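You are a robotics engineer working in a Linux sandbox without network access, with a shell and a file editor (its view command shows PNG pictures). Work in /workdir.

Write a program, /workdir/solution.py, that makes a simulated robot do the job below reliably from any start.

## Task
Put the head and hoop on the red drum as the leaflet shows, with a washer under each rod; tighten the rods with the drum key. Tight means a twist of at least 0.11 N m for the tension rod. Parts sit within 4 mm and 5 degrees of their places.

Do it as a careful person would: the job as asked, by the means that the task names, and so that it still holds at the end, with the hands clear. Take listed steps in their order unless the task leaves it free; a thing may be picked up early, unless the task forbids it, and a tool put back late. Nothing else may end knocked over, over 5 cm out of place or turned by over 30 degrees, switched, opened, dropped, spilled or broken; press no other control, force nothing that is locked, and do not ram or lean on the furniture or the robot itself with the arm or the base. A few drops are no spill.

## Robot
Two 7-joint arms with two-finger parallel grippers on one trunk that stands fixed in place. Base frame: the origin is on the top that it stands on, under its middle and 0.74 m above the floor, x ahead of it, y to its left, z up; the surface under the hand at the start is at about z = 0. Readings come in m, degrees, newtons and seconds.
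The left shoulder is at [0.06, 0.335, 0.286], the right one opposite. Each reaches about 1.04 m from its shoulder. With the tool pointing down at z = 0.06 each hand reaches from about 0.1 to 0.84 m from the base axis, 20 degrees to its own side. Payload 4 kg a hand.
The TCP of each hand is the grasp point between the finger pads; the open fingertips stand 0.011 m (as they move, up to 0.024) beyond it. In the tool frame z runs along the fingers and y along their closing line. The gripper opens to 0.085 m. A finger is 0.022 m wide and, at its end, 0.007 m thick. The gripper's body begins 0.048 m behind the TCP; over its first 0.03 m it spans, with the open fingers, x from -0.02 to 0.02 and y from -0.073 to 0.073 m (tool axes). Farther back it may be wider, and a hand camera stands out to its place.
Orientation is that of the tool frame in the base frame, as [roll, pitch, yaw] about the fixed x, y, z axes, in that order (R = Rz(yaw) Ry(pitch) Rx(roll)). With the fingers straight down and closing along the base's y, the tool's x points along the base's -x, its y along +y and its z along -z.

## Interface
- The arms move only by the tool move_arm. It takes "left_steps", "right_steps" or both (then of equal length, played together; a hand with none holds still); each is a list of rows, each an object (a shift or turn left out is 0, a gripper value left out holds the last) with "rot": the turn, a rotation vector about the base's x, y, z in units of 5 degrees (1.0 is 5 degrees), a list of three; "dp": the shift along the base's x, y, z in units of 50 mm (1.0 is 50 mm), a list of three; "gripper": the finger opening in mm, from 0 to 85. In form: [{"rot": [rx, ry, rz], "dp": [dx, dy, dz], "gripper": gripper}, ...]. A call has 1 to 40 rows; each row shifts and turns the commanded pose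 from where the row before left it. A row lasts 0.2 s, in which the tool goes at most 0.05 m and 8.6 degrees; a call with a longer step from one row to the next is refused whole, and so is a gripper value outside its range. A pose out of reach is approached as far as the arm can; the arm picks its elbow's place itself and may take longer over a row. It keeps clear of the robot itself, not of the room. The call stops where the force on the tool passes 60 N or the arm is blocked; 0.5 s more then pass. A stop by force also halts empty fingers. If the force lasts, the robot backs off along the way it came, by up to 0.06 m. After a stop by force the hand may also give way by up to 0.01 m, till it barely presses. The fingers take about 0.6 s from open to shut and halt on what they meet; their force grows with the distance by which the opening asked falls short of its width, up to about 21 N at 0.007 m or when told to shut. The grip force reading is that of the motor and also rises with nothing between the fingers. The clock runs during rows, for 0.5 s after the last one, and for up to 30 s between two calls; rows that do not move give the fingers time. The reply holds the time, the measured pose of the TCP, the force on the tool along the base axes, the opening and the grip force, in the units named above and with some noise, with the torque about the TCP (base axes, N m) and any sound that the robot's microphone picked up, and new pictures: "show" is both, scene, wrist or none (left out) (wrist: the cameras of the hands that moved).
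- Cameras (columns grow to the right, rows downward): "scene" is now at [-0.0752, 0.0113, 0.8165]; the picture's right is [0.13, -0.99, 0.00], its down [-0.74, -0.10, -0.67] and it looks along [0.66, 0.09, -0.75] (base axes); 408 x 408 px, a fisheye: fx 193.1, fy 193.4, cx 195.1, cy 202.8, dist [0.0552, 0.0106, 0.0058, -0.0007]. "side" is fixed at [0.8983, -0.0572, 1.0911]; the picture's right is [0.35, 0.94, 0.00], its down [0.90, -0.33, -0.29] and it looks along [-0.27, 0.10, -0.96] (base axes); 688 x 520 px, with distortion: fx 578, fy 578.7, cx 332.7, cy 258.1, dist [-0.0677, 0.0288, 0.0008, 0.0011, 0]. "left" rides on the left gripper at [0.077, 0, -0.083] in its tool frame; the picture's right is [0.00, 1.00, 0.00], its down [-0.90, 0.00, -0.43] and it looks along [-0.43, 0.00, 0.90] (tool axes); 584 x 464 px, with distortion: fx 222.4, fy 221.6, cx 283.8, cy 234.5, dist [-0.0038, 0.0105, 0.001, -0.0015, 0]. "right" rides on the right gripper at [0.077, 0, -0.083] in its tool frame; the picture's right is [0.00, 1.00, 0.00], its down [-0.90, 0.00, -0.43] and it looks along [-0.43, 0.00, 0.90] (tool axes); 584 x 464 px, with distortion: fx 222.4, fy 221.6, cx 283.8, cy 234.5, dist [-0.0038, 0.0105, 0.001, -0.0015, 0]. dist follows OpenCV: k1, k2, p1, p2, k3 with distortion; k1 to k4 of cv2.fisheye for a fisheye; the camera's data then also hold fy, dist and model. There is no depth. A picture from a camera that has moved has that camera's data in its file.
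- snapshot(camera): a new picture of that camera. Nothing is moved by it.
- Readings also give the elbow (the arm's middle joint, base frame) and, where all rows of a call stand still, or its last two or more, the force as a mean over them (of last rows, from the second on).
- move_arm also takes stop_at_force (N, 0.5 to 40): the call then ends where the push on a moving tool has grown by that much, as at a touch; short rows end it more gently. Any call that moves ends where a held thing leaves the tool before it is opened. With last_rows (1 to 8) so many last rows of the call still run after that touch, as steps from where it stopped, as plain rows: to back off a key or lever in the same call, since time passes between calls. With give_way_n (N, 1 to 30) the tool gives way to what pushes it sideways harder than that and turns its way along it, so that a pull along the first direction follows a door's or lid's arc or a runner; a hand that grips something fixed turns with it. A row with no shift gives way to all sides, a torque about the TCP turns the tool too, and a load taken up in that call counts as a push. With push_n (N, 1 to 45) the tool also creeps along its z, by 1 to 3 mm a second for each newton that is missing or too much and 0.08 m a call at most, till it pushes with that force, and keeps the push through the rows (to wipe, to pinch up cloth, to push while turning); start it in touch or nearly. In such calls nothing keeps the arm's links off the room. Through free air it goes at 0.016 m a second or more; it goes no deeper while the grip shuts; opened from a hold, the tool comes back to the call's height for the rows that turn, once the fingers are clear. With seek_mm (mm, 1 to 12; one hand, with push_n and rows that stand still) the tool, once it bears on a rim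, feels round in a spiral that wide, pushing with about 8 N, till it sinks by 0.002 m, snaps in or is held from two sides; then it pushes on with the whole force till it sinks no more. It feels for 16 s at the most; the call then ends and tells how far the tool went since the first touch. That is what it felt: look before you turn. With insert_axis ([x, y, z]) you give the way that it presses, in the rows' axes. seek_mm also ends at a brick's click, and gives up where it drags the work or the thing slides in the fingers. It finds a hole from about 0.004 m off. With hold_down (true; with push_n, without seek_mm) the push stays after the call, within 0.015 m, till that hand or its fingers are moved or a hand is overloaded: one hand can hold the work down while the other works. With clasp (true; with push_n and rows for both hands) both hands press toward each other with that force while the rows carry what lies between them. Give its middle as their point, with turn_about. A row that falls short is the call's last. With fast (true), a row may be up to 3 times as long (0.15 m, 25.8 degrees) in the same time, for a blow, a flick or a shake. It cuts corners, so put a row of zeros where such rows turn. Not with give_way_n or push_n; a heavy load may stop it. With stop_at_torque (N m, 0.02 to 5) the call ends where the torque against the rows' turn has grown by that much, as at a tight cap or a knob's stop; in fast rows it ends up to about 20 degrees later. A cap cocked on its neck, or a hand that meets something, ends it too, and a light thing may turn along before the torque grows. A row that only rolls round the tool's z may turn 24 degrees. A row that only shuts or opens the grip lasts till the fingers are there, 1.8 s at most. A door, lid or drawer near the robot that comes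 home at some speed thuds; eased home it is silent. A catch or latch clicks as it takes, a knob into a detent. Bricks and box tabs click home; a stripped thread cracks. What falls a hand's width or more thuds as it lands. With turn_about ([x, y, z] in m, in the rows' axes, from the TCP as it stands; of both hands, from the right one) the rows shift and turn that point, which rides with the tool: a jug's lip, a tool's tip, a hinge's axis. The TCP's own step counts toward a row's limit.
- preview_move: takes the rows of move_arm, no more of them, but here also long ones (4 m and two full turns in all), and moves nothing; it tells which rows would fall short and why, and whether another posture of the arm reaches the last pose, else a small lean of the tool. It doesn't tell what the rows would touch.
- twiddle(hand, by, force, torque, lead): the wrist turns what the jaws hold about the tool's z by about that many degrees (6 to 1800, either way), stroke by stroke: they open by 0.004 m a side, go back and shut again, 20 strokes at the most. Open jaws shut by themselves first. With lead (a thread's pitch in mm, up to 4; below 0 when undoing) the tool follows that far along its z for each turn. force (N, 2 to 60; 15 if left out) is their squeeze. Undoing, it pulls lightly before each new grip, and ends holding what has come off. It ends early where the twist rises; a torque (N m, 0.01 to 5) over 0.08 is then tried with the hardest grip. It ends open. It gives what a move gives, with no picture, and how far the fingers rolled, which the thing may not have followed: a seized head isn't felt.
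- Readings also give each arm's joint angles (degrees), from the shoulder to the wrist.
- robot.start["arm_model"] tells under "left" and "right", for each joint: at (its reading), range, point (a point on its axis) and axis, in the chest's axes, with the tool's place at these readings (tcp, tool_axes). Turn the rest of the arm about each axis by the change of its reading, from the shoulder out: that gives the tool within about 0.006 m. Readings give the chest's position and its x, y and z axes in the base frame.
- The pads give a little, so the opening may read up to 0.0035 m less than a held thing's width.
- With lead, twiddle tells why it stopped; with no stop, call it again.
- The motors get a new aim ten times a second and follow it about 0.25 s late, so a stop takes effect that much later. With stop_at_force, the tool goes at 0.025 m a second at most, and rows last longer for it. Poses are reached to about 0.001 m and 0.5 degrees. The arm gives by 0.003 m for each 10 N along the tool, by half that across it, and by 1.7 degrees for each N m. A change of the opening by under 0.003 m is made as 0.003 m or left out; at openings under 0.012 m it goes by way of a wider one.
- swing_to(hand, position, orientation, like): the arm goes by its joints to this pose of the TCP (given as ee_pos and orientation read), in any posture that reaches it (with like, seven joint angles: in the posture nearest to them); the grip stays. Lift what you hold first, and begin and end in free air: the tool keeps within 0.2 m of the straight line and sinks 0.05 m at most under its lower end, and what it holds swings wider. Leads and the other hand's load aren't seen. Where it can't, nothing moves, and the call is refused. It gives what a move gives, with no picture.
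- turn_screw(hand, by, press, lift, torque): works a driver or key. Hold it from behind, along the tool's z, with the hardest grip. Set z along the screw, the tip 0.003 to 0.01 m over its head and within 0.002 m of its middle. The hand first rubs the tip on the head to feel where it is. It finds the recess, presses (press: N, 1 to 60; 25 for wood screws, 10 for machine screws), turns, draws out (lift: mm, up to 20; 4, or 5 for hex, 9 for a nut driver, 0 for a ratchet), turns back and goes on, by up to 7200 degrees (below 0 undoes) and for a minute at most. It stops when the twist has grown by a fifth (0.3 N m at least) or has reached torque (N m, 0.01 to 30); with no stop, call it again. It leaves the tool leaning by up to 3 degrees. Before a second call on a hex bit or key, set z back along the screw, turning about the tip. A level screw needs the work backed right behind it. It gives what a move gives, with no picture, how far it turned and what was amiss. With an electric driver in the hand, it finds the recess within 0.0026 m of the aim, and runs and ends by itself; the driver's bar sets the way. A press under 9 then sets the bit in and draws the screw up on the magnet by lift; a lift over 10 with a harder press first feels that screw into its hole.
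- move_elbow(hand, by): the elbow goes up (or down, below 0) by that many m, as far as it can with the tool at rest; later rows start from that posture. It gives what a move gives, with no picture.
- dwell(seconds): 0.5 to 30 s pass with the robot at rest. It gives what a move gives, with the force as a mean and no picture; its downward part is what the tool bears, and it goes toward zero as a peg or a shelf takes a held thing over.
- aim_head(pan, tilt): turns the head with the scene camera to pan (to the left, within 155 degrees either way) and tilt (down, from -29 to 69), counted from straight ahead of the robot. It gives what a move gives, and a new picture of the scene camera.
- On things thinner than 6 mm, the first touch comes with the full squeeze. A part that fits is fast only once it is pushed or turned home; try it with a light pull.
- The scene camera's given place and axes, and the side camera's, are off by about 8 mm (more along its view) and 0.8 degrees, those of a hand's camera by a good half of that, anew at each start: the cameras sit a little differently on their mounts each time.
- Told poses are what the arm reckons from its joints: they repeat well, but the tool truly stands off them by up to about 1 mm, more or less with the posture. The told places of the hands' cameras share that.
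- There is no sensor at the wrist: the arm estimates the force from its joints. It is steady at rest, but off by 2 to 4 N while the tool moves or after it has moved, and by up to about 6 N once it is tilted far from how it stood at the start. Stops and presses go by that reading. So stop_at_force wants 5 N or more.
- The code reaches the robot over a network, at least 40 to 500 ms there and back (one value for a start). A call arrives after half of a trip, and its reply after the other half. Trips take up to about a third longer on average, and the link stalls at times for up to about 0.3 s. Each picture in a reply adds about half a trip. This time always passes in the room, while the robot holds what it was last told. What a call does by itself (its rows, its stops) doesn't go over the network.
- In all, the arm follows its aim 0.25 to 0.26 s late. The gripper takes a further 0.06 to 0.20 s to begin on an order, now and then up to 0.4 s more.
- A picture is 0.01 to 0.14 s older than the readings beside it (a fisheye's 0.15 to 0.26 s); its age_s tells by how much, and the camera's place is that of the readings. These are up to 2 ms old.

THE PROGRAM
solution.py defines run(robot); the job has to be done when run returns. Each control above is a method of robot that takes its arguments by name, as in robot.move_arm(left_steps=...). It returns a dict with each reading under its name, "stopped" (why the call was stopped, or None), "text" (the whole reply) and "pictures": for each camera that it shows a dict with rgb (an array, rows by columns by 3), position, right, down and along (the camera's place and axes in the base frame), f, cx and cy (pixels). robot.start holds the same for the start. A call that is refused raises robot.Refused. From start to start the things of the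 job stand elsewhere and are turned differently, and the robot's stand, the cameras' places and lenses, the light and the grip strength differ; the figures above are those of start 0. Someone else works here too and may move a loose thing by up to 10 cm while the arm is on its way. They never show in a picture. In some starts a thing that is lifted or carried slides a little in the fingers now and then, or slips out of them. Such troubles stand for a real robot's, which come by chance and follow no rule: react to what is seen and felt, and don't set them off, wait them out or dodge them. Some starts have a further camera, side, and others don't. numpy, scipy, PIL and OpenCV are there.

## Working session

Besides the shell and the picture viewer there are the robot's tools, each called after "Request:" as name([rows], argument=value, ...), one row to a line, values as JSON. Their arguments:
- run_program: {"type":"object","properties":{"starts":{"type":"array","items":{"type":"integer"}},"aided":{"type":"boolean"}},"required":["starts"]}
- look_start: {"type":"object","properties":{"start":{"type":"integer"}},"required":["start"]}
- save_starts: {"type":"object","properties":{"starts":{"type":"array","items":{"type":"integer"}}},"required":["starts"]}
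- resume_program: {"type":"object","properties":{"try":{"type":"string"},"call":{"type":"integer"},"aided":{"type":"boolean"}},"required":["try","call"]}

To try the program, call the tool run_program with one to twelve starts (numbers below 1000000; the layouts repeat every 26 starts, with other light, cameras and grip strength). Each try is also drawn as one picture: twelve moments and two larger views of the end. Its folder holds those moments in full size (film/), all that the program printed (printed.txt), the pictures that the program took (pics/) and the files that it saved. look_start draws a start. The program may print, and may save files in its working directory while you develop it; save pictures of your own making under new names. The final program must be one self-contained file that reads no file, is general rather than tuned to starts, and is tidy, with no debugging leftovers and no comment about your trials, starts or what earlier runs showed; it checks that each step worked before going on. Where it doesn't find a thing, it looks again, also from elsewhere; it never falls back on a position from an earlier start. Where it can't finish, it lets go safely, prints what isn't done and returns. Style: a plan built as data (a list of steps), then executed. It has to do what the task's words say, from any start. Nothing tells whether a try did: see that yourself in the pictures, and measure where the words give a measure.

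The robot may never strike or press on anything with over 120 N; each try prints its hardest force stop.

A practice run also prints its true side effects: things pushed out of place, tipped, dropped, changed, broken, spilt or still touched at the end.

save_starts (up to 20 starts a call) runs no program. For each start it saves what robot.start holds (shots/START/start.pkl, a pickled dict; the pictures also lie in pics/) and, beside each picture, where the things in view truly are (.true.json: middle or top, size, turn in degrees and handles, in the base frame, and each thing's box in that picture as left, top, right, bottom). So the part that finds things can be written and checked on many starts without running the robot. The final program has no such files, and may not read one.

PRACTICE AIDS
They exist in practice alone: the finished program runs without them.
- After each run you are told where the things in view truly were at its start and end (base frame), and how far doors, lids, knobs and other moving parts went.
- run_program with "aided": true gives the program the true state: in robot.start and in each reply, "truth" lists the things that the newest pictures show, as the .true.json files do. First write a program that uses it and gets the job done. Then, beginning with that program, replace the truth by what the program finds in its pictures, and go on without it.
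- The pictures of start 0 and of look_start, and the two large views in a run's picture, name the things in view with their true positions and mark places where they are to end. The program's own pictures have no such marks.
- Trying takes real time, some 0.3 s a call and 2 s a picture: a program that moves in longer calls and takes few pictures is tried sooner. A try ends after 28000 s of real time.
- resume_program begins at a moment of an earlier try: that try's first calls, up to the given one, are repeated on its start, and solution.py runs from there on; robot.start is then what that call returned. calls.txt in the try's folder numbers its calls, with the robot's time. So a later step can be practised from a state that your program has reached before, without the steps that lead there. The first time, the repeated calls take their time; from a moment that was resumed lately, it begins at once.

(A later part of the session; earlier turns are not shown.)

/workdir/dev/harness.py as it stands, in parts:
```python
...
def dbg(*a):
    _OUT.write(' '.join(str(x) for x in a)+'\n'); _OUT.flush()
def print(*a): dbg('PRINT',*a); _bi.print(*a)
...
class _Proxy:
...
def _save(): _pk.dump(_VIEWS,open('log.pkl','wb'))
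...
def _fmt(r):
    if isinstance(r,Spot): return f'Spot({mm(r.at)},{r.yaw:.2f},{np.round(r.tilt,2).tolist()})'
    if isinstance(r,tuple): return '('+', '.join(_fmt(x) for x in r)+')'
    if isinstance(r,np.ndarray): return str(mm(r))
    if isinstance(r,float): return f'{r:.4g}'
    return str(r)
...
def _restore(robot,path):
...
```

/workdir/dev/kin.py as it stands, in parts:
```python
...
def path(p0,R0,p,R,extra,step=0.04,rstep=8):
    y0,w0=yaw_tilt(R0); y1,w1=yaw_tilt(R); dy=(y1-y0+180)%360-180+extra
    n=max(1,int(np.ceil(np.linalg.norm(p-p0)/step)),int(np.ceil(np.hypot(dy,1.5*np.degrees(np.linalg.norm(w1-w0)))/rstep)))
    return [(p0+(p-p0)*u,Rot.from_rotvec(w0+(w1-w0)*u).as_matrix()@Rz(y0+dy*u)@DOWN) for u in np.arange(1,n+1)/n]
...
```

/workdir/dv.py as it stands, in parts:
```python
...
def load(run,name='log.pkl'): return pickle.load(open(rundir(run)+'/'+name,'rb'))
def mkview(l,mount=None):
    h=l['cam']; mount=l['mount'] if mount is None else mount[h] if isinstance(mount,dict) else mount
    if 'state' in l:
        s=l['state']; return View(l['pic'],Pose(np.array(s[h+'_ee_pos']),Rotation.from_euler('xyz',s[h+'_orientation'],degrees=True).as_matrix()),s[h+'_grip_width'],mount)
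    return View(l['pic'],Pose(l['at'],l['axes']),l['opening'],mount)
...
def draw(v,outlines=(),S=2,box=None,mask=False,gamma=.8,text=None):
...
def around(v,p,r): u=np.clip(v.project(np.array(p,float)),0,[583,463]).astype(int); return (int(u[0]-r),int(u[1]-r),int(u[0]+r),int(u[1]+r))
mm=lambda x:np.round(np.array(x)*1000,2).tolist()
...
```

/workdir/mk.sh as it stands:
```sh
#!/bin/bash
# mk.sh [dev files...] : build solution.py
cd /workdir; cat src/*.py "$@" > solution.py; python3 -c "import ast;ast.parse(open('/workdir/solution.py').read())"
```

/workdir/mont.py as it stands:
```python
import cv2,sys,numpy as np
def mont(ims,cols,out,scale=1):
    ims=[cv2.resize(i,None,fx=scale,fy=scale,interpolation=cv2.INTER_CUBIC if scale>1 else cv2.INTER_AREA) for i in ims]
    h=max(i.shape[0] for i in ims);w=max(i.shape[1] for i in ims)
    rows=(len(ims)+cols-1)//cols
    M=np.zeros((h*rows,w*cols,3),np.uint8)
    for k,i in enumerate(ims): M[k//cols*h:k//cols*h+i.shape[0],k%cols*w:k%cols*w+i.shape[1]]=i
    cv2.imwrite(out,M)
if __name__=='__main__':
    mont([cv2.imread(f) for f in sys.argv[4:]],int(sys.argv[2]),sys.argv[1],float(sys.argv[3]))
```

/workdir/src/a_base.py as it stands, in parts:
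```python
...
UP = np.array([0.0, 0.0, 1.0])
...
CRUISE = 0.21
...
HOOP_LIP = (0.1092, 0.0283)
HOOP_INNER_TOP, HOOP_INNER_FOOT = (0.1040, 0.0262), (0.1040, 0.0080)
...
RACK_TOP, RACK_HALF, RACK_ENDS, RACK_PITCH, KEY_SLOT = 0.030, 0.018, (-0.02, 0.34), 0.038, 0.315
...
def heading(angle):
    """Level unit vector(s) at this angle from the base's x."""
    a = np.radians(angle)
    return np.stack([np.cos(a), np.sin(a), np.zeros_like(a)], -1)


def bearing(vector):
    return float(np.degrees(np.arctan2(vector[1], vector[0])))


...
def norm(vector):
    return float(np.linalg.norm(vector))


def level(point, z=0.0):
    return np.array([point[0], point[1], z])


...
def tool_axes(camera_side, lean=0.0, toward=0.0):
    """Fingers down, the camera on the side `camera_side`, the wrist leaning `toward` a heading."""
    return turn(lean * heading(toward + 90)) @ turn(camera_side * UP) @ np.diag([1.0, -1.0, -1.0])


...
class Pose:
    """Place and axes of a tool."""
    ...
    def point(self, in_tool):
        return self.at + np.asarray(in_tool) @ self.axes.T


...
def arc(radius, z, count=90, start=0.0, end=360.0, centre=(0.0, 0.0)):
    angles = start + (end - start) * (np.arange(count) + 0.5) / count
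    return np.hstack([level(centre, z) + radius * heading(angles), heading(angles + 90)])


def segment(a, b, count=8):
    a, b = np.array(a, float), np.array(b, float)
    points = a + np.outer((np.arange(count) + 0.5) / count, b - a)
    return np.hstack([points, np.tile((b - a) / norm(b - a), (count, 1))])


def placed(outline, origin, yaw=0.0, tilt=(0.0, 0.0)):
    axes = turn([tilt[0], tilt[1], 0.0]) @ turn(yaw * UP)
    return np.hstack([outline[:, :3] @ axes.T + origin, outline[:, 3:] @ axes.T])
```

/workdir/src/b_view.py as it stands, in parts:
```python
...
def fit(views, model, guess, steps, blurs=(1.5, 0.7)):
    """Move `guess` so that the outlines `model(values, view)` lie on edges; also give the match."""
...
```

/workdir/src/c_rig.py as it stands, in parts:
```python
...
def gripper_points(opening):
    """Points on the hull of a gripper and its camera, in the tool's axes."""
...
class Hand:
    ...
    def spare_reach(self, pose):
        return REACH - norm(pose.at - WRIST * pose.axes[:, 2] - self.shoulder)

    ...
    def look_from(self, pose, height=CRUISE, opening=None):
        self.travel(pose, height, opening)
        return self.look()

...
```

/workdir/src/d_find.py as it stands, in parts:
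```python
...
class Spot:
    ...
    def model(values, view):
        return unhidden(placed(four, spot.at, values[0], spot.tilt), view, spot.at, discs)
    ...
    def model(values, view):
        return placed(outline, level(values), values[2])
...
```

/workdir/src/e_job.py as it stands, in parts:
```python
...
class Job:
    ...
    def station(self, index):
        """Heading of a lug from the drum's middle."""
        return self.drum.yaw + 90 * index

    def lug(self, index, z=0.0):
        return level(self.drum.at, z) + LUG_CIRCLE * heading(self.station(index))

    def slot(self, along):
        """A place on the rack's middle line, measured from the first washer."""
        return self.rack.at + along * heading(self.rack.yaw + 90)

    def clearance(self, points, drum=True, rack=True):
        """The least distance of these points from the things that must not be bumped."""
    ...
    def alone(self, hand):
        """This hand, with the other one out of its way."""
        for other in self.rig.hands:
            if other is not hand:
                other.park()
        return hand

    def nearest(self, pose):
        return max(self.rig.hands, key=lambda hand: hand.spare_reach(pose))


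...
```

View /workdir/v/a.png

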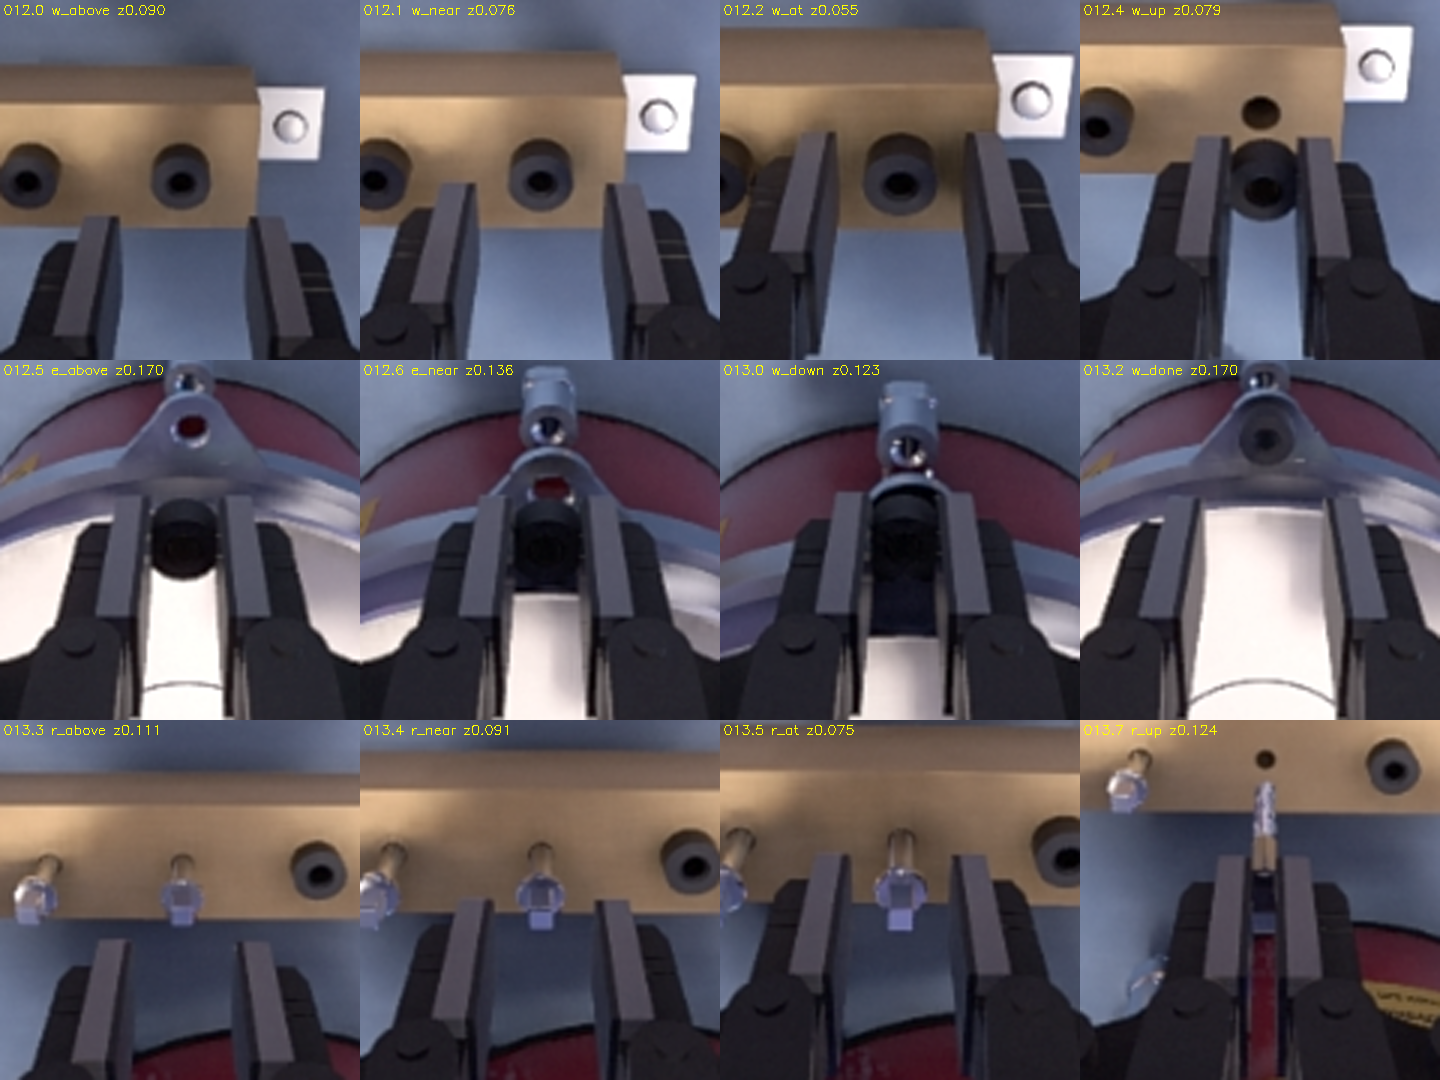

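View /workdir/v/b.png

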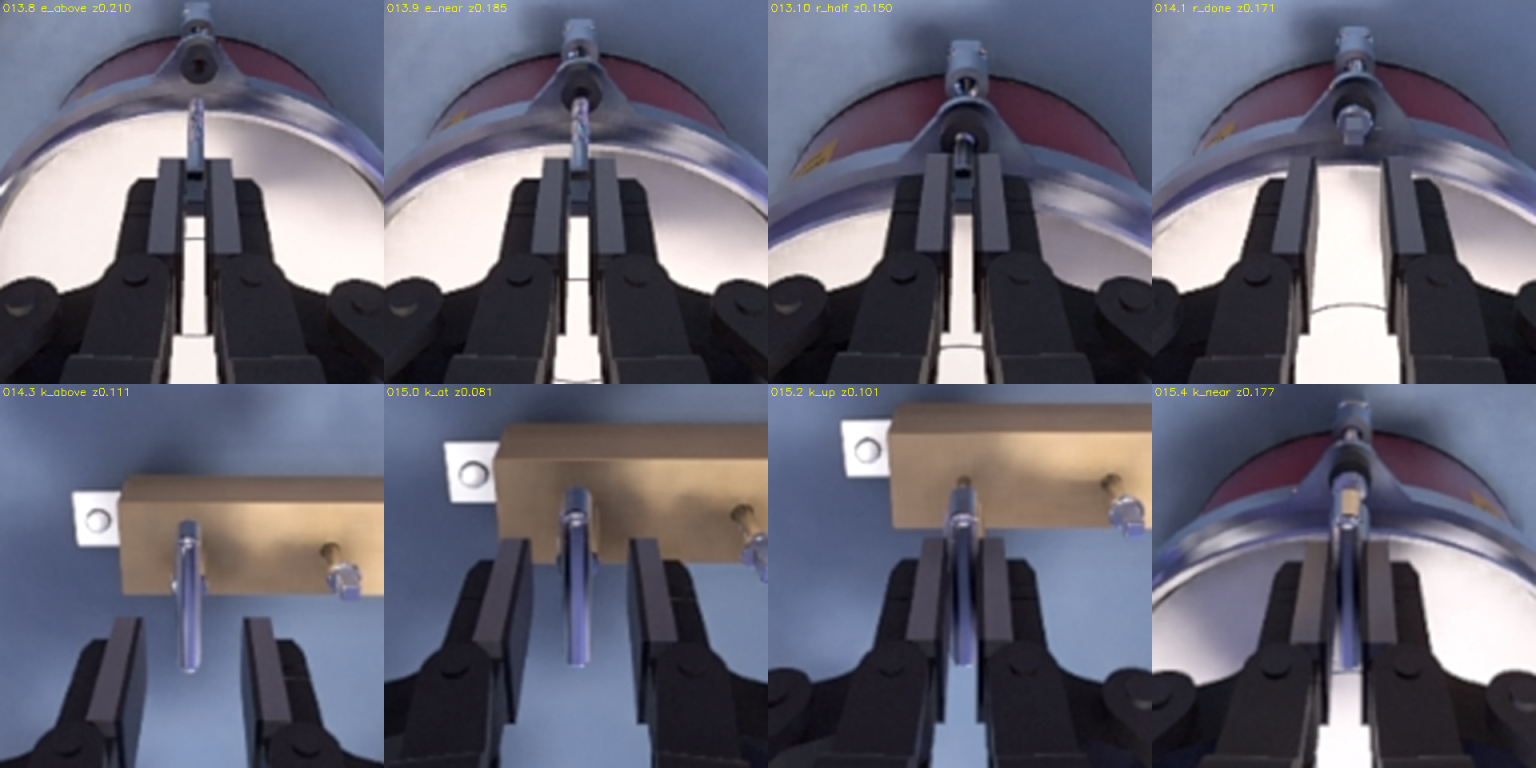

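```bash
cd /workdir; cat > t6.py <<'E'
from dv import *
def post(eye, radius, low, high, count=24):
    toward = bearing(eye)
    sides = [segment(p + low * UP, p + high * UP, 5) for p in radius * heading(toward + np.array([90, -90]))]
    return np.vstack([arc(radius, high, count), arc(radius, low, count // 2, toward - 90, toward + 90), *sides])
def sq(a,z):
    c=[np.array([a*i,a*j,z]) for i,j in((1,1),(1,-1),(-1,-1),(-1,1))]
    return np.vstack([segment(p,q,4) for p,q in zip(c,c[1:]+c[:1])])
ims=[]
def add(run,i,foot,outs,r=26,dz=0):
    l=load(run)[i]; v=mkview(l,M0); foot=np.array(foot)
    for oo in ([],outs(v.eye-foot)):
        ims.append(draw(v,[placed(o,foot) for o in oo],7,around(v,foot+dz*UP,r),gamma=.6,text=f'{run}.{i} {l["tag"]}'))
add('013',5,(.694,-.018,0),lambda e:[post(e,.0024,.03,.048),post(e,.0055,.048,.050),sq(.0027,.06)],dz=.045)
add('013',5,(.694,.02,0),lambda e:[post(e,.0024,.03,.048),post(e,.0055,.048,.050),sq(.0027,.06)],dz=.045)
add('012',2,(.694,-.17,.03),lambda e:[post(e,.0072,0,.008),arc(.003,.008,16)],dz=.004)
add('015',0,(.694,.145,.03),lambda e:[post(e,.006,0,.03),np.vstack([segment((-.023,s*.0035,.0365),(.023,s*.0035,.0365),20) for s in(1,-1)])],dz=.03,r=52)
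ims[-1]=cv2.resize(ims[-1],ims[0].shape[:2],interpolation=cv2.INTER_AREA);ims[-2]=cv2.resize(ims[-2],ims[0].shape[:2],interpolation=cv2.INTER_AREA)
mont(ims,4,'v/a.png')
E
python3 t6.py; python3 - <<'E'
import sys; sys.path.insert(0,'/workdir')
import os; os.chdir('/workdir')
from dv import *
# overview pictures with key seen from other sides
for r in ('019_start1','021'):
    L=load(r); print([(i,l['tag'],l['cam'],np.round(l['at'],2).tolist()) for i,l in enumerate(L)][:16])
E
```

```text
[(0, 'survey0', 'right', [0.43, -0.23, 0.33]), (1, 'cal', 'right', [0.56, -0.3, 0.21]), (2, 'cal', 'right', [0.56, -0.29, 0.21]), (3, 'cal', 'right', [0.56, -0.3, 0.21]), (4, 'cal', 'right', [0.56, -0.3, 0.13]), (5, 'cal', 'right', [0.56, -0.3, 0.13]), (6, 'cal', 'right', [0.56, -0.3, 0.13]), (7, 'cal', 'right', [0.56, -0.36, 0.17]), (8, 'cal', 'right', [0.56, -0.24, 0.17]), (9, 'survey', 'right', [0.41, -0.23, 0.35]), (10, 'survey', 'right', [0.41, 0.09, 0.35]), (11, 'survey', 'right', [0.53, -0.03, 0.25]), (12, 'shell', 'right', [0.44, -0.01, 0.22]), (13, 'shell', 'right', [0.5, 0.07, 0.22]), (14, 'hoop', 'left', [0.43, 0.26, 0.33]), (15, 'hoop', 'left', [0.5, 0.34, 0.16])]
[(0, 'locate_head', 'right', [0.43, -0.23, 0.33]), (1, 'measure_right_camera', 'right', [0.56, -0.29, 0.18]), (2, 'measure_right_camera', 'right', [0.56, -0.29, 0.18]), (3, 'measure_right_camera', 'right', [0.57, -0.29, 0.18]), (4, 'measure_right_camera', 'right', [0.57, -0.29, 0.12]), (5, 'measure_right_camera', 'right', [0.57, -0.29, 0.12]), (6, 'measure_right_camera', 'right', [0.51, -0.3, 0.15]), (7, 'measure_right_camera', 'right', [0.57, -0.29, 0.12]), (8, 'measure_right_camera', 'right', [0.58, -0.35, 0.15]), (9, 'measure_right_camera', 'right', [0.56, -0.26, 0.15]), (10, 'locate_furnishings', 'right', [0.41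, -0.19, 0.35]), (11, 'locate_furnishings', 'right', [0.41, 0.07, 0.35]), (12, 'locate_shell', 'right', [0.5, -0.11, 0.23]), (13, 'locate_shell', 'right', [0.47, -0.05, 0.23]), (14, 'fit_head', 'right', [0.68, -0.35, 0.12]), (15, 'fit_head', 'right', [0.61, -0.14, 0.14])]
```

View /workdir/v/a.png

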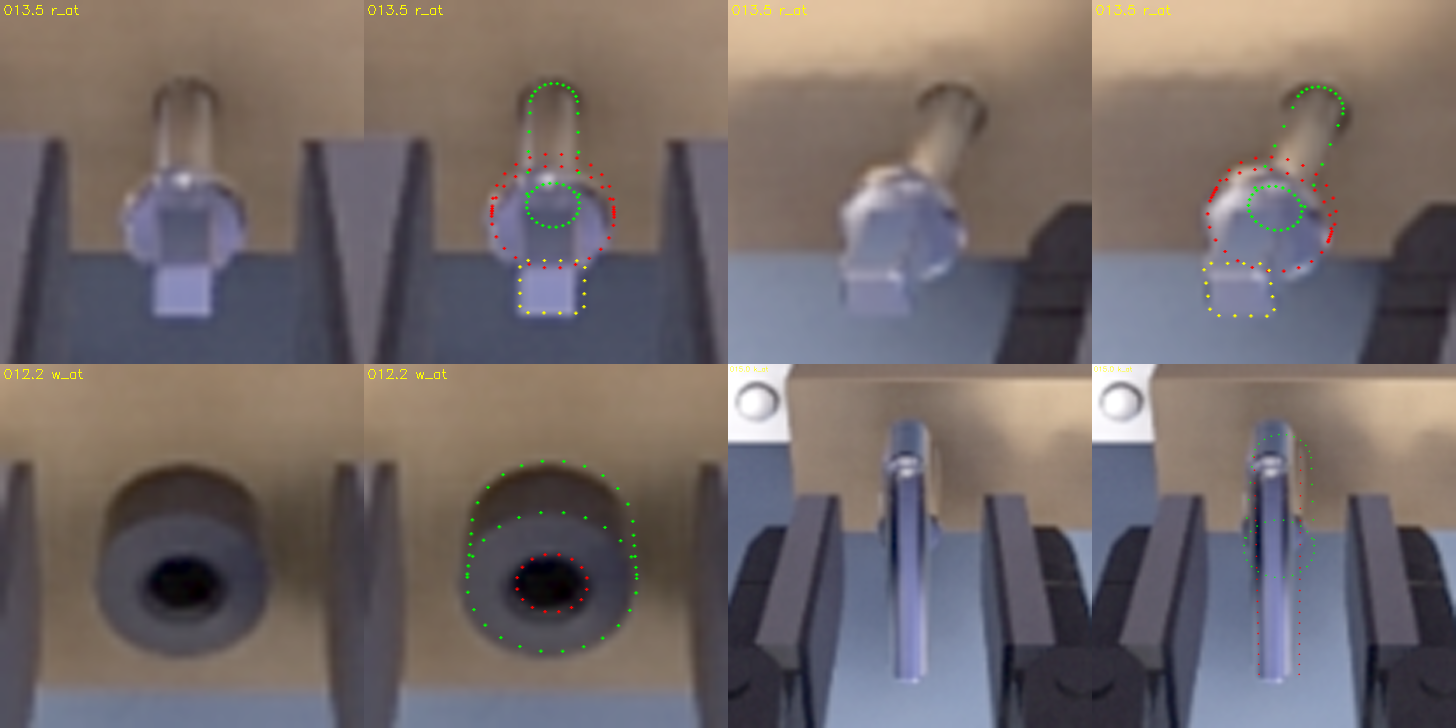

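```bash
cd /workdir; ls runs/021_start2; cat > dev/s3.py <<'E'
def run(robot):
    robot=_ROBOT[0]=_Proxy(robot); job=_restore(robot,'/workdir/runs/021_start2/state_07*')
    try:
        dbg('rack',_fmt(job.rack),'drum',_fmt(job.drum))
        h=job.alone(job.left); key=job.slot(KEY_SLOT)
        _TAG[0]='key'
        for side,lean,up,out in((90,25,.075,.03),(90,0,.095,0),(0,0,.095,0),(0,0,.095,-.077),(45,0,.095,0)):
            h.look_from(Pose(key+up*UP+out*heading(side),tool_axes(side,lean,side)),.15,.085 if side==90 else .024)
        _TAG[0]='rod'
        rod=job.slot(7*RACK_PITCH)
        for side,lean,up,out in((0,10,.09,0.005),(0,10,.09,-.052),(90,10,.09,0.005)):
            h.look_from(Pose(rod+up*UP+out*heading(side),tool_axes(side,lean,side+180)),.12,.02)
        for k in range(4):
            a=job.station(k); ear=job.lug(k,.094)
            h=job.alone(job.nearest(Pose(ear,tool_axes(0))))
            _TAG[0]=f'ear{k}'
            for n,(up,out) in enumerate(((.05,-.045),(.05,0.005),(.045,.025))):
                p=Pose(ear+up*UP+out*heading(a),tool_axes(a,10,a+180))
                dbg('clear',k,a,job.clearance(p.point(gripper_points(.03))),h.spare_reach(p))
                h.look_from(p,CRUISE if n==0 else 0,.03)
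    except Exception: dbg(_tb.format_exc())
    _save()
E
./mk.sh dev/harness.py dev/s3.py
```

```text
calls.txt
film
film.png
log.pkl
out.txt
pics
printed.txt
solution.py
state_00_4.pkl
state_01_23.pkl
state_02_28.pkl
state_03_33.pkl
state_04_63.pkl
state_05_83.pkl
state_06_90.pkl
state_07_141.pkl
```

Request:
resume_program(try="021_start2", call=141, aided=true)

```text
start 2: the program ran to its end; ended at 340 s after 42 calls; force stops 0; side effects: none; picture: runs/022_start2/film.png
truly, at the start (base frame, m): drum shell middle [0.515, -0.062, 0.05], turned -4.0 degrees; drum head middle [0.56, -0.295, 0.069], turned 90.0 degrees; drum hoop middle [0.538, 0.319, 0.015], turned 178.0 degrees; sleeved washer middle [0.694, -0.17, 0.033], turned 90.0 degrees; sleeved washer middle [0.694, -0.132, 0.033], turned 90.0 degrees; sleeved washer middle [0.694, -0.094, 0.033], turned 90.0 degrees; sleeved washer middle [0.694, -0.056, 0.033], turned 90.0 degrees; tension rod middle [0.694, -0.018, 0.03], turned 90.0 degrees; tension rod middle [0.694, 0.02, 0.03], turned 90.0 degrees; tension rod middle [0.694, 0.058, 0.03], turned 90.0 degrees; tension rod middle [0.694, 0.096, 0.03], turned 90.0 degrees; leaflet middle [0.277, 0.101, 0.133], turned 88.0 degrees; drum key middle [0.694, 0.145, 0.05], turned -180.0 degrees
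truly, at the end (base frame, m): drum shell middle [0.515, -0.062, 0.05], turned -4.0 degrees; drum head middle [0.515, -0.061, 0.093], turned 75.0 degrees; drum hoop middle [0.515, -0.06, 0.098], turned 177.0 degrees; sleeved washer middle [0.694, -0.17, 0.033], turned 90.0 degrees; sleeved washer middle [0.694, -0.132, 0.033], turned 90.0 degrees; sleeved washer middle [0.694, -0.094, 0.033], turned 90.0 degrees; sleeved washer middle [0.694, -0.056, 0.033], turned 90.0 degrees; tension rod middle [0.694, -0.018, 0.03], turned 90.0 degrees; tension rod middle [0.694, 0.02, 0.03], turned 90.0 degrees; tension rod middle [0.694, 0.058, 0.03], turned 90.0 degrees; tension rod middle [0.694, 0.096, 0.03], turned 90.0 degrees; yellow patch lead middle [0.415, 0.532, 0.004]; yellow patch plug middle [0.276, 0.508, 0.008], turned -90.0 degrees; drum key middle [0.694, 0.145, 0.05], turned -180.0 degrees; yellow patch plug middle [0.276, 0.556, 0.008], turned -90.0 degrees; green patch lead middle [0.415, 0.625, 0.004]
```

```bash
cd /workdir; grep -v "^  #" runs/022_start2/out.txt; cat > t6.py <<'E'
from dv import *
L=load('022'); ims=[]
for i,l in enumerate(L):
    v=mkview(l)
    if l['tag']=='key': ims.append(cv2.resize(draw(v,[],4,around(v,(.694,.145,.053),55),gamma=.7,text=i),(360,360),interpolation=cv2.INTER_AREA))
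    if l['tag']=='rod': ims.append(draw(v,[],6,around(v,(.694,.096,.048),30),gamma=.7,text=i))
for i,l in enumerate(L):
    v=mkview(l)
    if l['tag'] in('ear0','ear1','ear2','ear3') and (i-8)%3!=1:
        k=int(l['tag'][3]); ims.append(draw(v,[],4,around(v,np.array([.515,-.062,.085])+.122*heading(-4+90*k),45),gamma=.7,text=i))
mont(ims,4,'v/a.png')
E
python3 t6.py
```

```text
rack Spot([695.2, -170.1, 0.0],0.00,[0.0, 0.0]) drum Spot([515.3, -62.0, 0.0],41.50,[0.0, 0.0])
clear 0 41.5 0.005860301365413059 0.09950783262036167
clear 0 41.5 0.013349982598049804 0.08954707073028734
clear 0 41.5 0.024089485898527992 0.08576220821648772
clear 1 131.5 0.005860301365413073 0.12515969594255938
clear 1 131.5 0.013349982598049724 0.1726764866023598
clear 1 131.5 0.024089485898527996 0.19304861124888262
clear 2 221.5 0.005860301365413059 0.1956373435862352
clear 2 221.5 0.013349982598049741 0.24206213950466576
clear 2 221.5 0.02408948589852799 0.2621375719574596
clear 3 311.5 0.005860301365413059 0.16921153021875235
clear 3 311.5 0.013349982598049693 0.15639839188891458
clear 3 311.5 0.02408948589852797 0.15152676777261653
```

```bash
cd /workdir; sed -i 's/heading(-4+90\*k)/heading(41.5+90*k)/' t6.py; python3 t6.py
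```

```text
(no output)
```

View /workdir/v/a.png

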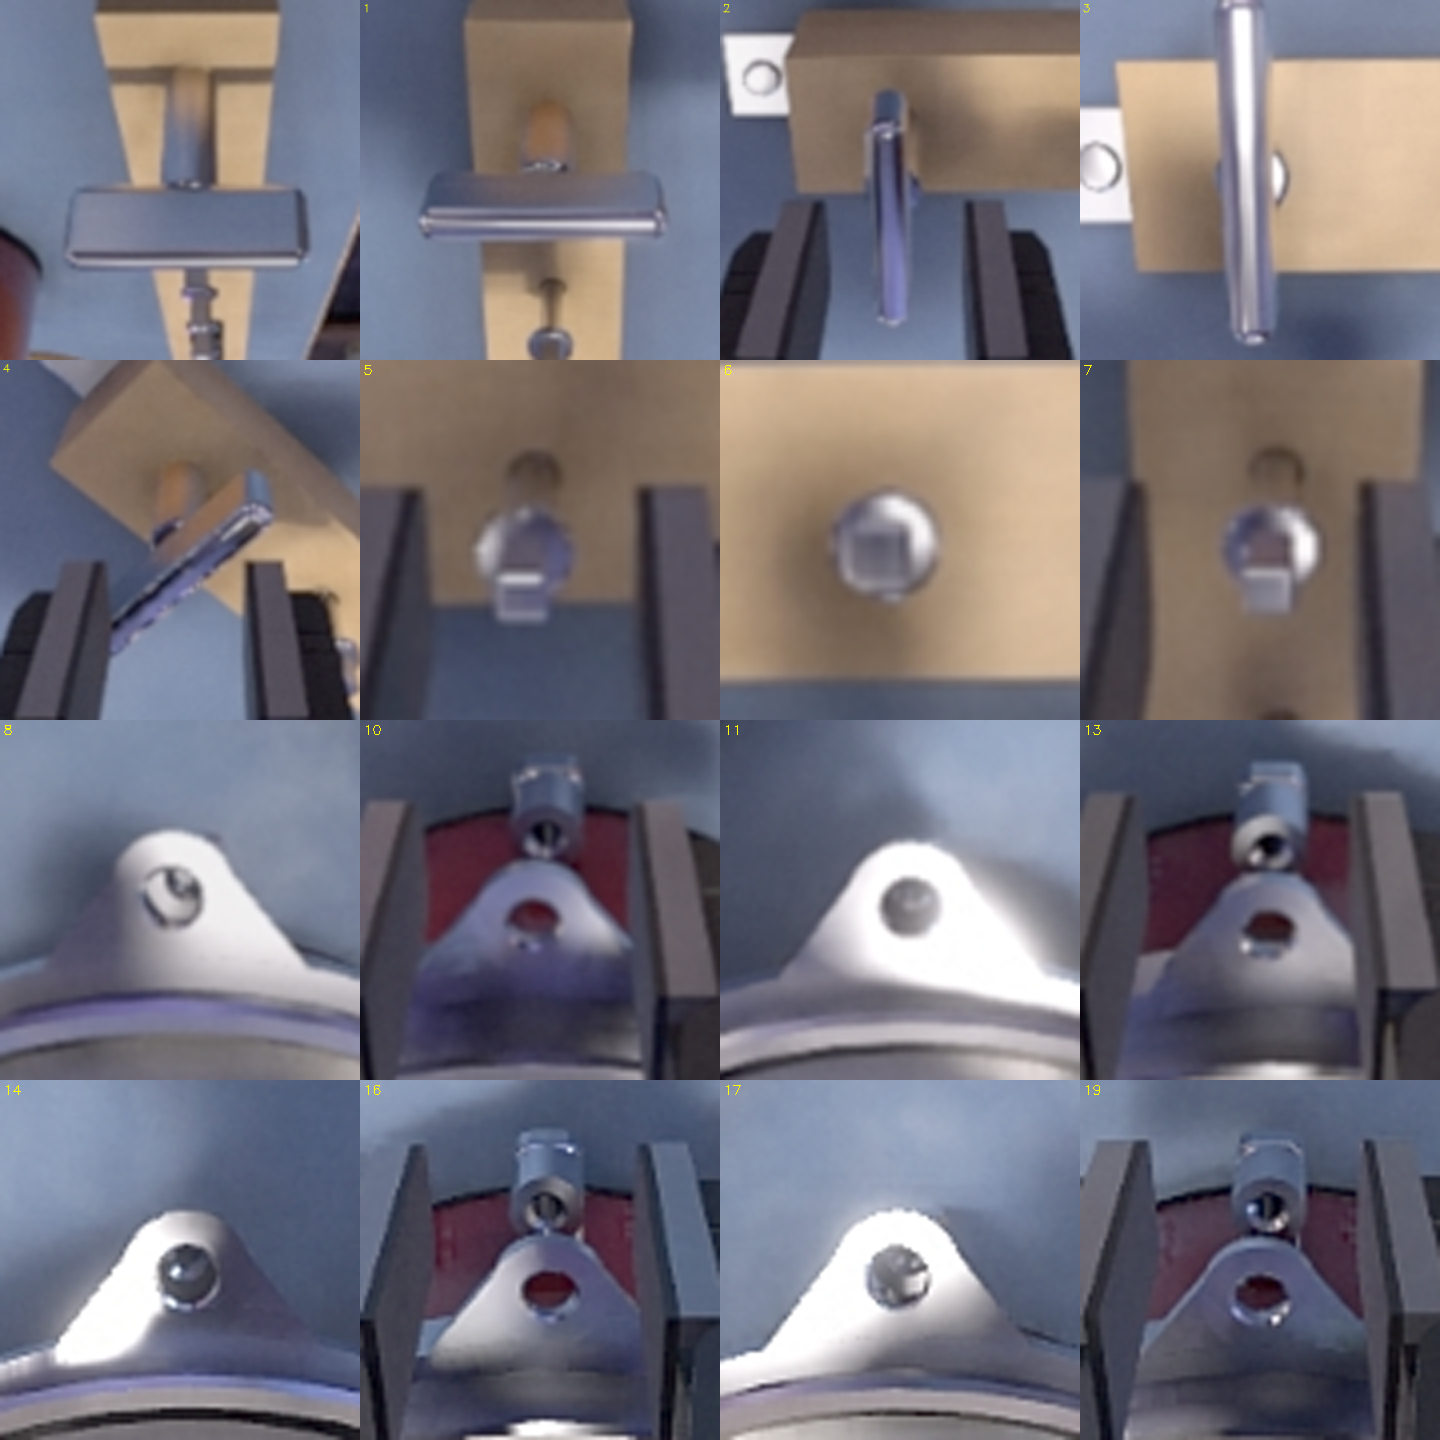

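```bash
cd /workdir; cat > t7.py <<'E'
from dv import *
from itertools import product
def post(eye, radius, low, high, count=24):
    toward = bearing(eye)
    edges = [arc(radius, high, count)]
    if norm(eye[:2]) > 2*radius:
        edges += [arc(radius, low, count // 2, toward - 90, toward + 90)]+[segment(p + low * UP, p + high * UP, int(1+(high-low)/.002)) for p in radius * heading(toward + np.array([90, -90]))]
    return np.vstack(edges)
def block(eye, size, top, rounding=0.0):
    half, edges = np.diag(np.array(size) / 2 - rounding), []
    centre = (top - size[2] / 2) * UP
    for k, (s, t) in product(range(3), product((1, -1), repeat=2)):
        along, a, b = half[k], s * half[k - 1], t * half[k - 2]
        sight = eye - centre - a - b
        if (sight @ a) * (sight @ b) < 0:
            out = np.cross(along, sight)
            middle = centre + a + b + rounding * out / norm(out) * np.sign(out @ (a + b))
            edges.append(segment(middle - along, middle + along, 3 + int(size[k] / 0.003)))
    return np.vstack(edges)
def square(a,z):
    c=[np.array([a*i,a*j,z]) for i,j in((1,1),(1,-1),(-1,-1),(-1,1))]
    return np.vstack([segment(p,q,4) for p,q in zip(c,c[1:]+c[:1])])
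if __name__=='__main__':
    L=load('022'); V=[mkview(l) for l in L]
    def show(vs,model,val,at,r,S):
        return [cv2.resize(draw(v,[model(val,v)],S,around(v,at,r),gamma=.7),(360,360),interpolation=cv2.INTER_AREA) for v in vs]
    key=lambda p,v: placed(block(v.eye-p[:3],p[3:6],.04,p[6]),p[:3])
    val=[.694,.145,.03,.046,.007,.016,.002]
    for _ in range(3): val,m=fit(V[:5],key,val,[.0005]*7)
    print('key',mm(val),m); ims=show(V[:4],key,val,(.694,.145,.055),55,4)
    def rod(p,v): e=v.eye-p[:3]; return placed(np.vstack([arc(p[3],p[4],28),square(p[5],.06)]),p[:3])
    val=[.694,.096,0,.0055,.05,.0025]
    for _ in range(3): val,m=fit(V[5:8],rod,val,[.0004]*6)
    print('rod',mm(val),m); ims+=show(V[5:8],rod,val,(.694,.096,.05),25,7)
    for k in range(4):
        a=41.5+90*k; c=np.array([.515,-.062,0]); vs=V[8+3*k:11+3*k]
        ear=lambda p,v: placed(np.vstack([arc(p[3],0,24),arc(p[4],0,20,-60,60),*(segment((.006,p[5]*s,0),(-.009,p[6]*s,0),10) for s in(1,-1))]),p[:3],a)
        val=[*(c+.122*heading(a)+.094*UP),.005,.01,.0087,.018]
        val[:3],m=fit(vs,lambda p,v:ear(np.r_[p,val[3:]],v),val[:3],[.001]*3,(2.5,1.5,.7))
        for _ in range(2): val,m=fit(vs,ear,val,[.0004]*7,(.7,))
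        print('ear',k,mm(val),m); e=val.copy()
        def lug(p,v): 
            f=level(p,e[2]-.031); return placed(np.vstack([post(v.eye-f,p[2],-.02,0),arc(p[3],0,16)]),f)
        lv=[*e[:2],.0082,.0038]
        lv[:2],m=fit(vs[1:],lambda p,v:lug(np.r_[p,lv[2:]],v),lv[:2],[.001]*2,(2.5,1.5,.7))
        for _ in range(2): lv,m=fit(vs[1:],lug,lv,[.0004]*4,(.7,))
        d=level(lv)-level(e); print('lug',mm(lv),m,'rad,tan',mm([d@heading(a),d@heading(a+90)]))
        ims.append(draw(vs[2],[ear(e,vs[2]),lug(lv,vs[2])],5,around(vs[2],e[:3]-.015*UP,36),gamma=.7))
        if k<1: ims.append(draw(vs[0],[ear(e,vs[0])],5,around(vs[0],e[:3],36),gamma=.7))
    mont(ims,4,'v/a.png')
E
python3 t7.py
```

```text
key [694.73, 146.59, 30.41, 46.73, 6.88, 15.01, 3.44] 0.42367257873946934
rod [694.68, 97.86, 0.25, 5.43, 51.19, 2.55] 0.38146178268489395
ear 0 [607.09, 21.35, 92.51, 3.76, 10.71, 8.41, 19.8] 0.6451701789284038
lug [609.89, 22.14, 7.76, 4.17] 0.2658221682988488 rad,tan [2.63, -1.27]
ear 1 [435.0, 30.81, 92.94, 4.3, 11.08, 8.9, 20.34] 0.6912515017427651
lug [433.04, 32.65, 7.78, 4.29] 0.274925021487287 rad,tan [2.68, 0.25]
ear 2 [423.7, -141.55, 92.24, 4.42, 10.81, 8.54, 19.34] 0.6123980710096841
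lug [438.03, -133.84, 8.41, 4.12] 0.09238057390898241 rad,tan [-15.84, 3.72]
ear 3 [595.67, -151.57, 91.26, 4.53, 10.65, 8.75, 19.71] 0.5984640250737077
lug [596.18, -153.86, 8.13, 3.02] 0.28225921630560513 rad,tan [2.06, -1.13]
```

View /workdir/v/a.png

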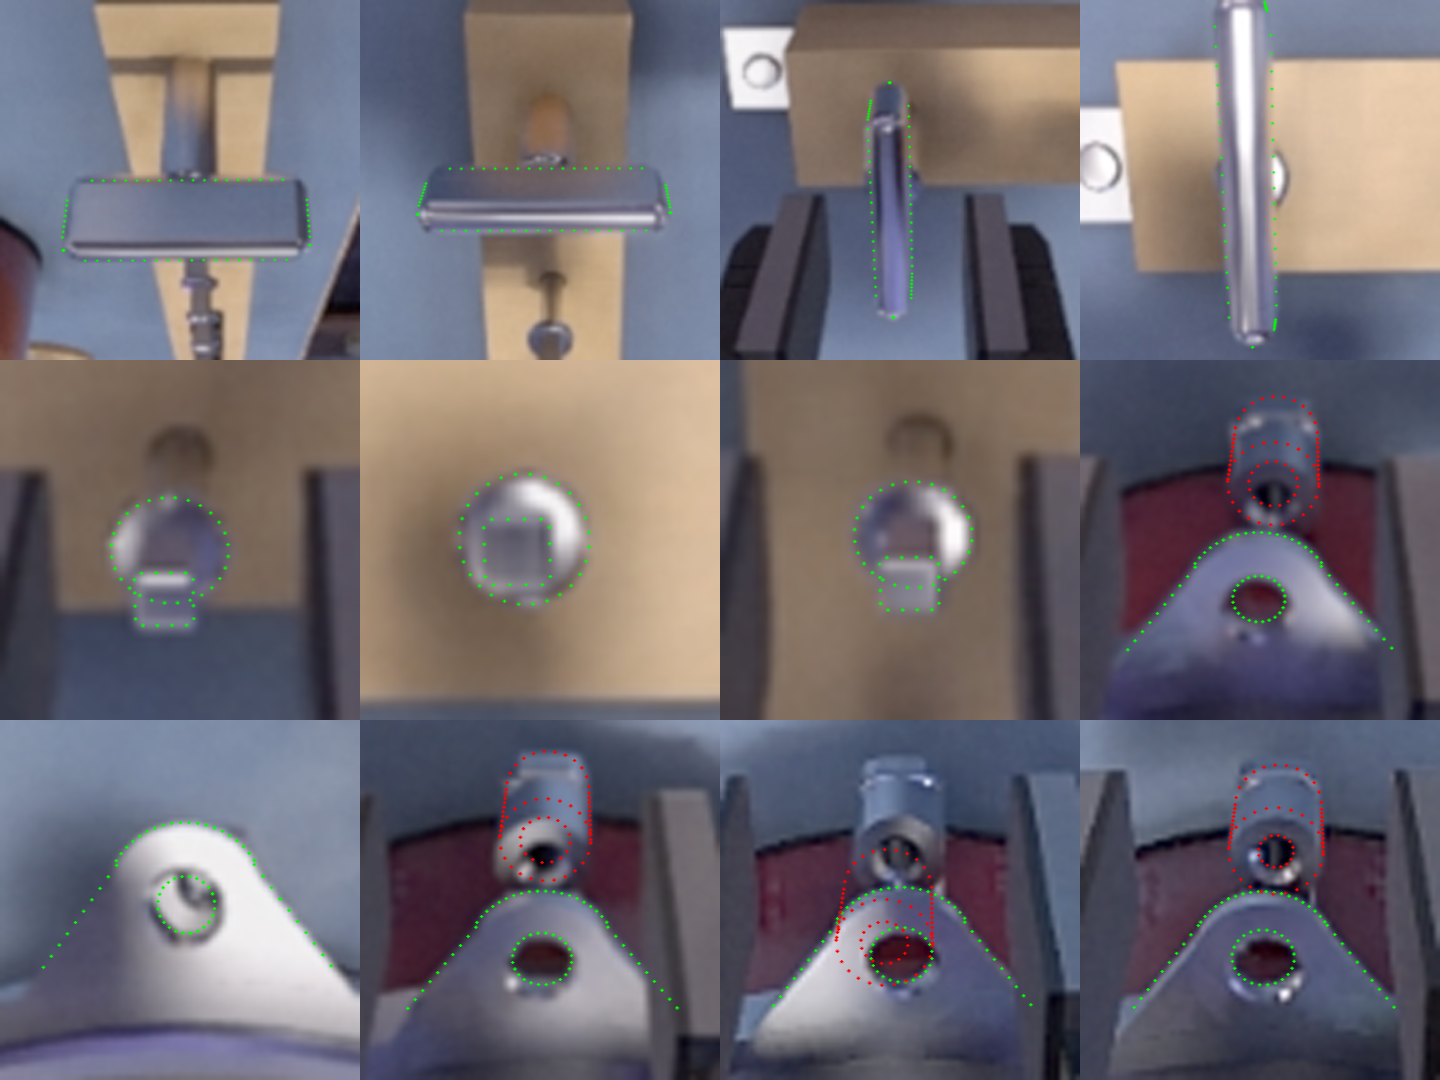

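```bash
cd /workdir; cat > t8.py <<'E'
from t7 import *
L=load('022'); V=[mkview(l) for l in L]
ims=[]
c=np.array([.515,-.062,0])
for k in range(4):
    a=41.5+90*k; vs=V[8+3*k:11+3*k]
    def ear(p,v): return placed(np.vstack([arc(.0107,-.003,24,-58,58),*(segment((.006,.0089*s,-.003),(-.007,.0184*s,-.003),14) for s in(1,-1))]),p[:3],a)
    e,m=fit(vs,ear,c+.122*heading(a)+.094*UP,[.001]*3,(2.5,1.5,.7))
    print('ear',k,mm(e),round(m,2))
    h=[(lambda r:(mm(r[0]),round(r[1],2)))(fit([v],lambda p,v:placed(arc(p[2],-.0015,30,centre=p[:2]),e,a),[0,0,.0047],[.0004]*3,(.7,))) for v in vs]; print('  hole',h)
    hp,m=fit(vs,lambda p,v:placed(np.vstack([arc(*HOOP_LIP,60,-35,35),arc(*HOOP_INNER_TOP,60,-35,35)]),e-.122*heading(a)-.011*UP+p[0]*heading(a)+p[1]*UP,a),[0,0],[.001]*2); print('  hoop rel',mm(hp),m)
    for i,v in enumerate(vs):
        ims.append(draw(v,[ear(e,v),placed(arc(.005,0,24),e),placed(np.vstack([arc(.008,-.031,24),arc(.0042,-.031,14)]),e) if i else ear(e,v)],6,around(v,e[:3]-.012*UP,30),gamma=.7))
mont(ims,4,'v/a.png')
E
python3 t8.py
```

```text
ear 0 [606.88, 21.25, 94.86] 0.78
  hole [([-0.17, -0.18, 5.12], np.float64(0.56)), ([0.47, -0.94, 2.96], np.float64(0.73)), ([0.27, 0.31, 3.88], np.float64(0.61))]
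  hoop rel [-2.12, -3.14] 0.5615668539670526
ear 1 [434.93, 31.06, 95.3] 0.76
  hole [([-0.08, 0.58, 4.81], np.float64(0.9)), ([0.5, -0.16, 3.7], np.float64(0.84)), ([0.09, -0.12, 3.77], np.float64(0.71))]
  hoop rel [-0.21, -0.41] 0.6224983391167541
ear 2 [423.96, -141.33, 97.24] 0.63
  hole [([0.86, -0.04, 4.54], np.float64(0.69)), ([1.51, -0.12, 3.85], np.float64(0.79)), ([1.97, 0.21, 4.05], np.float64(0.66))]
  hoop rel [0.33, -2.55] 0.7486387411388784
ear 3 [595.59, -151.46, 94.19] 0.73
  hole [([-0.13, -0.34, 5.26], np.float64(0.81)), ([0.47, -0.1, 3.81], np.float64(0.56)), ([0.22, -0.42, 3.93], np.float64(0.69))]
  hoop rel [-2.69, -4.47] 0.6540746770776703
```

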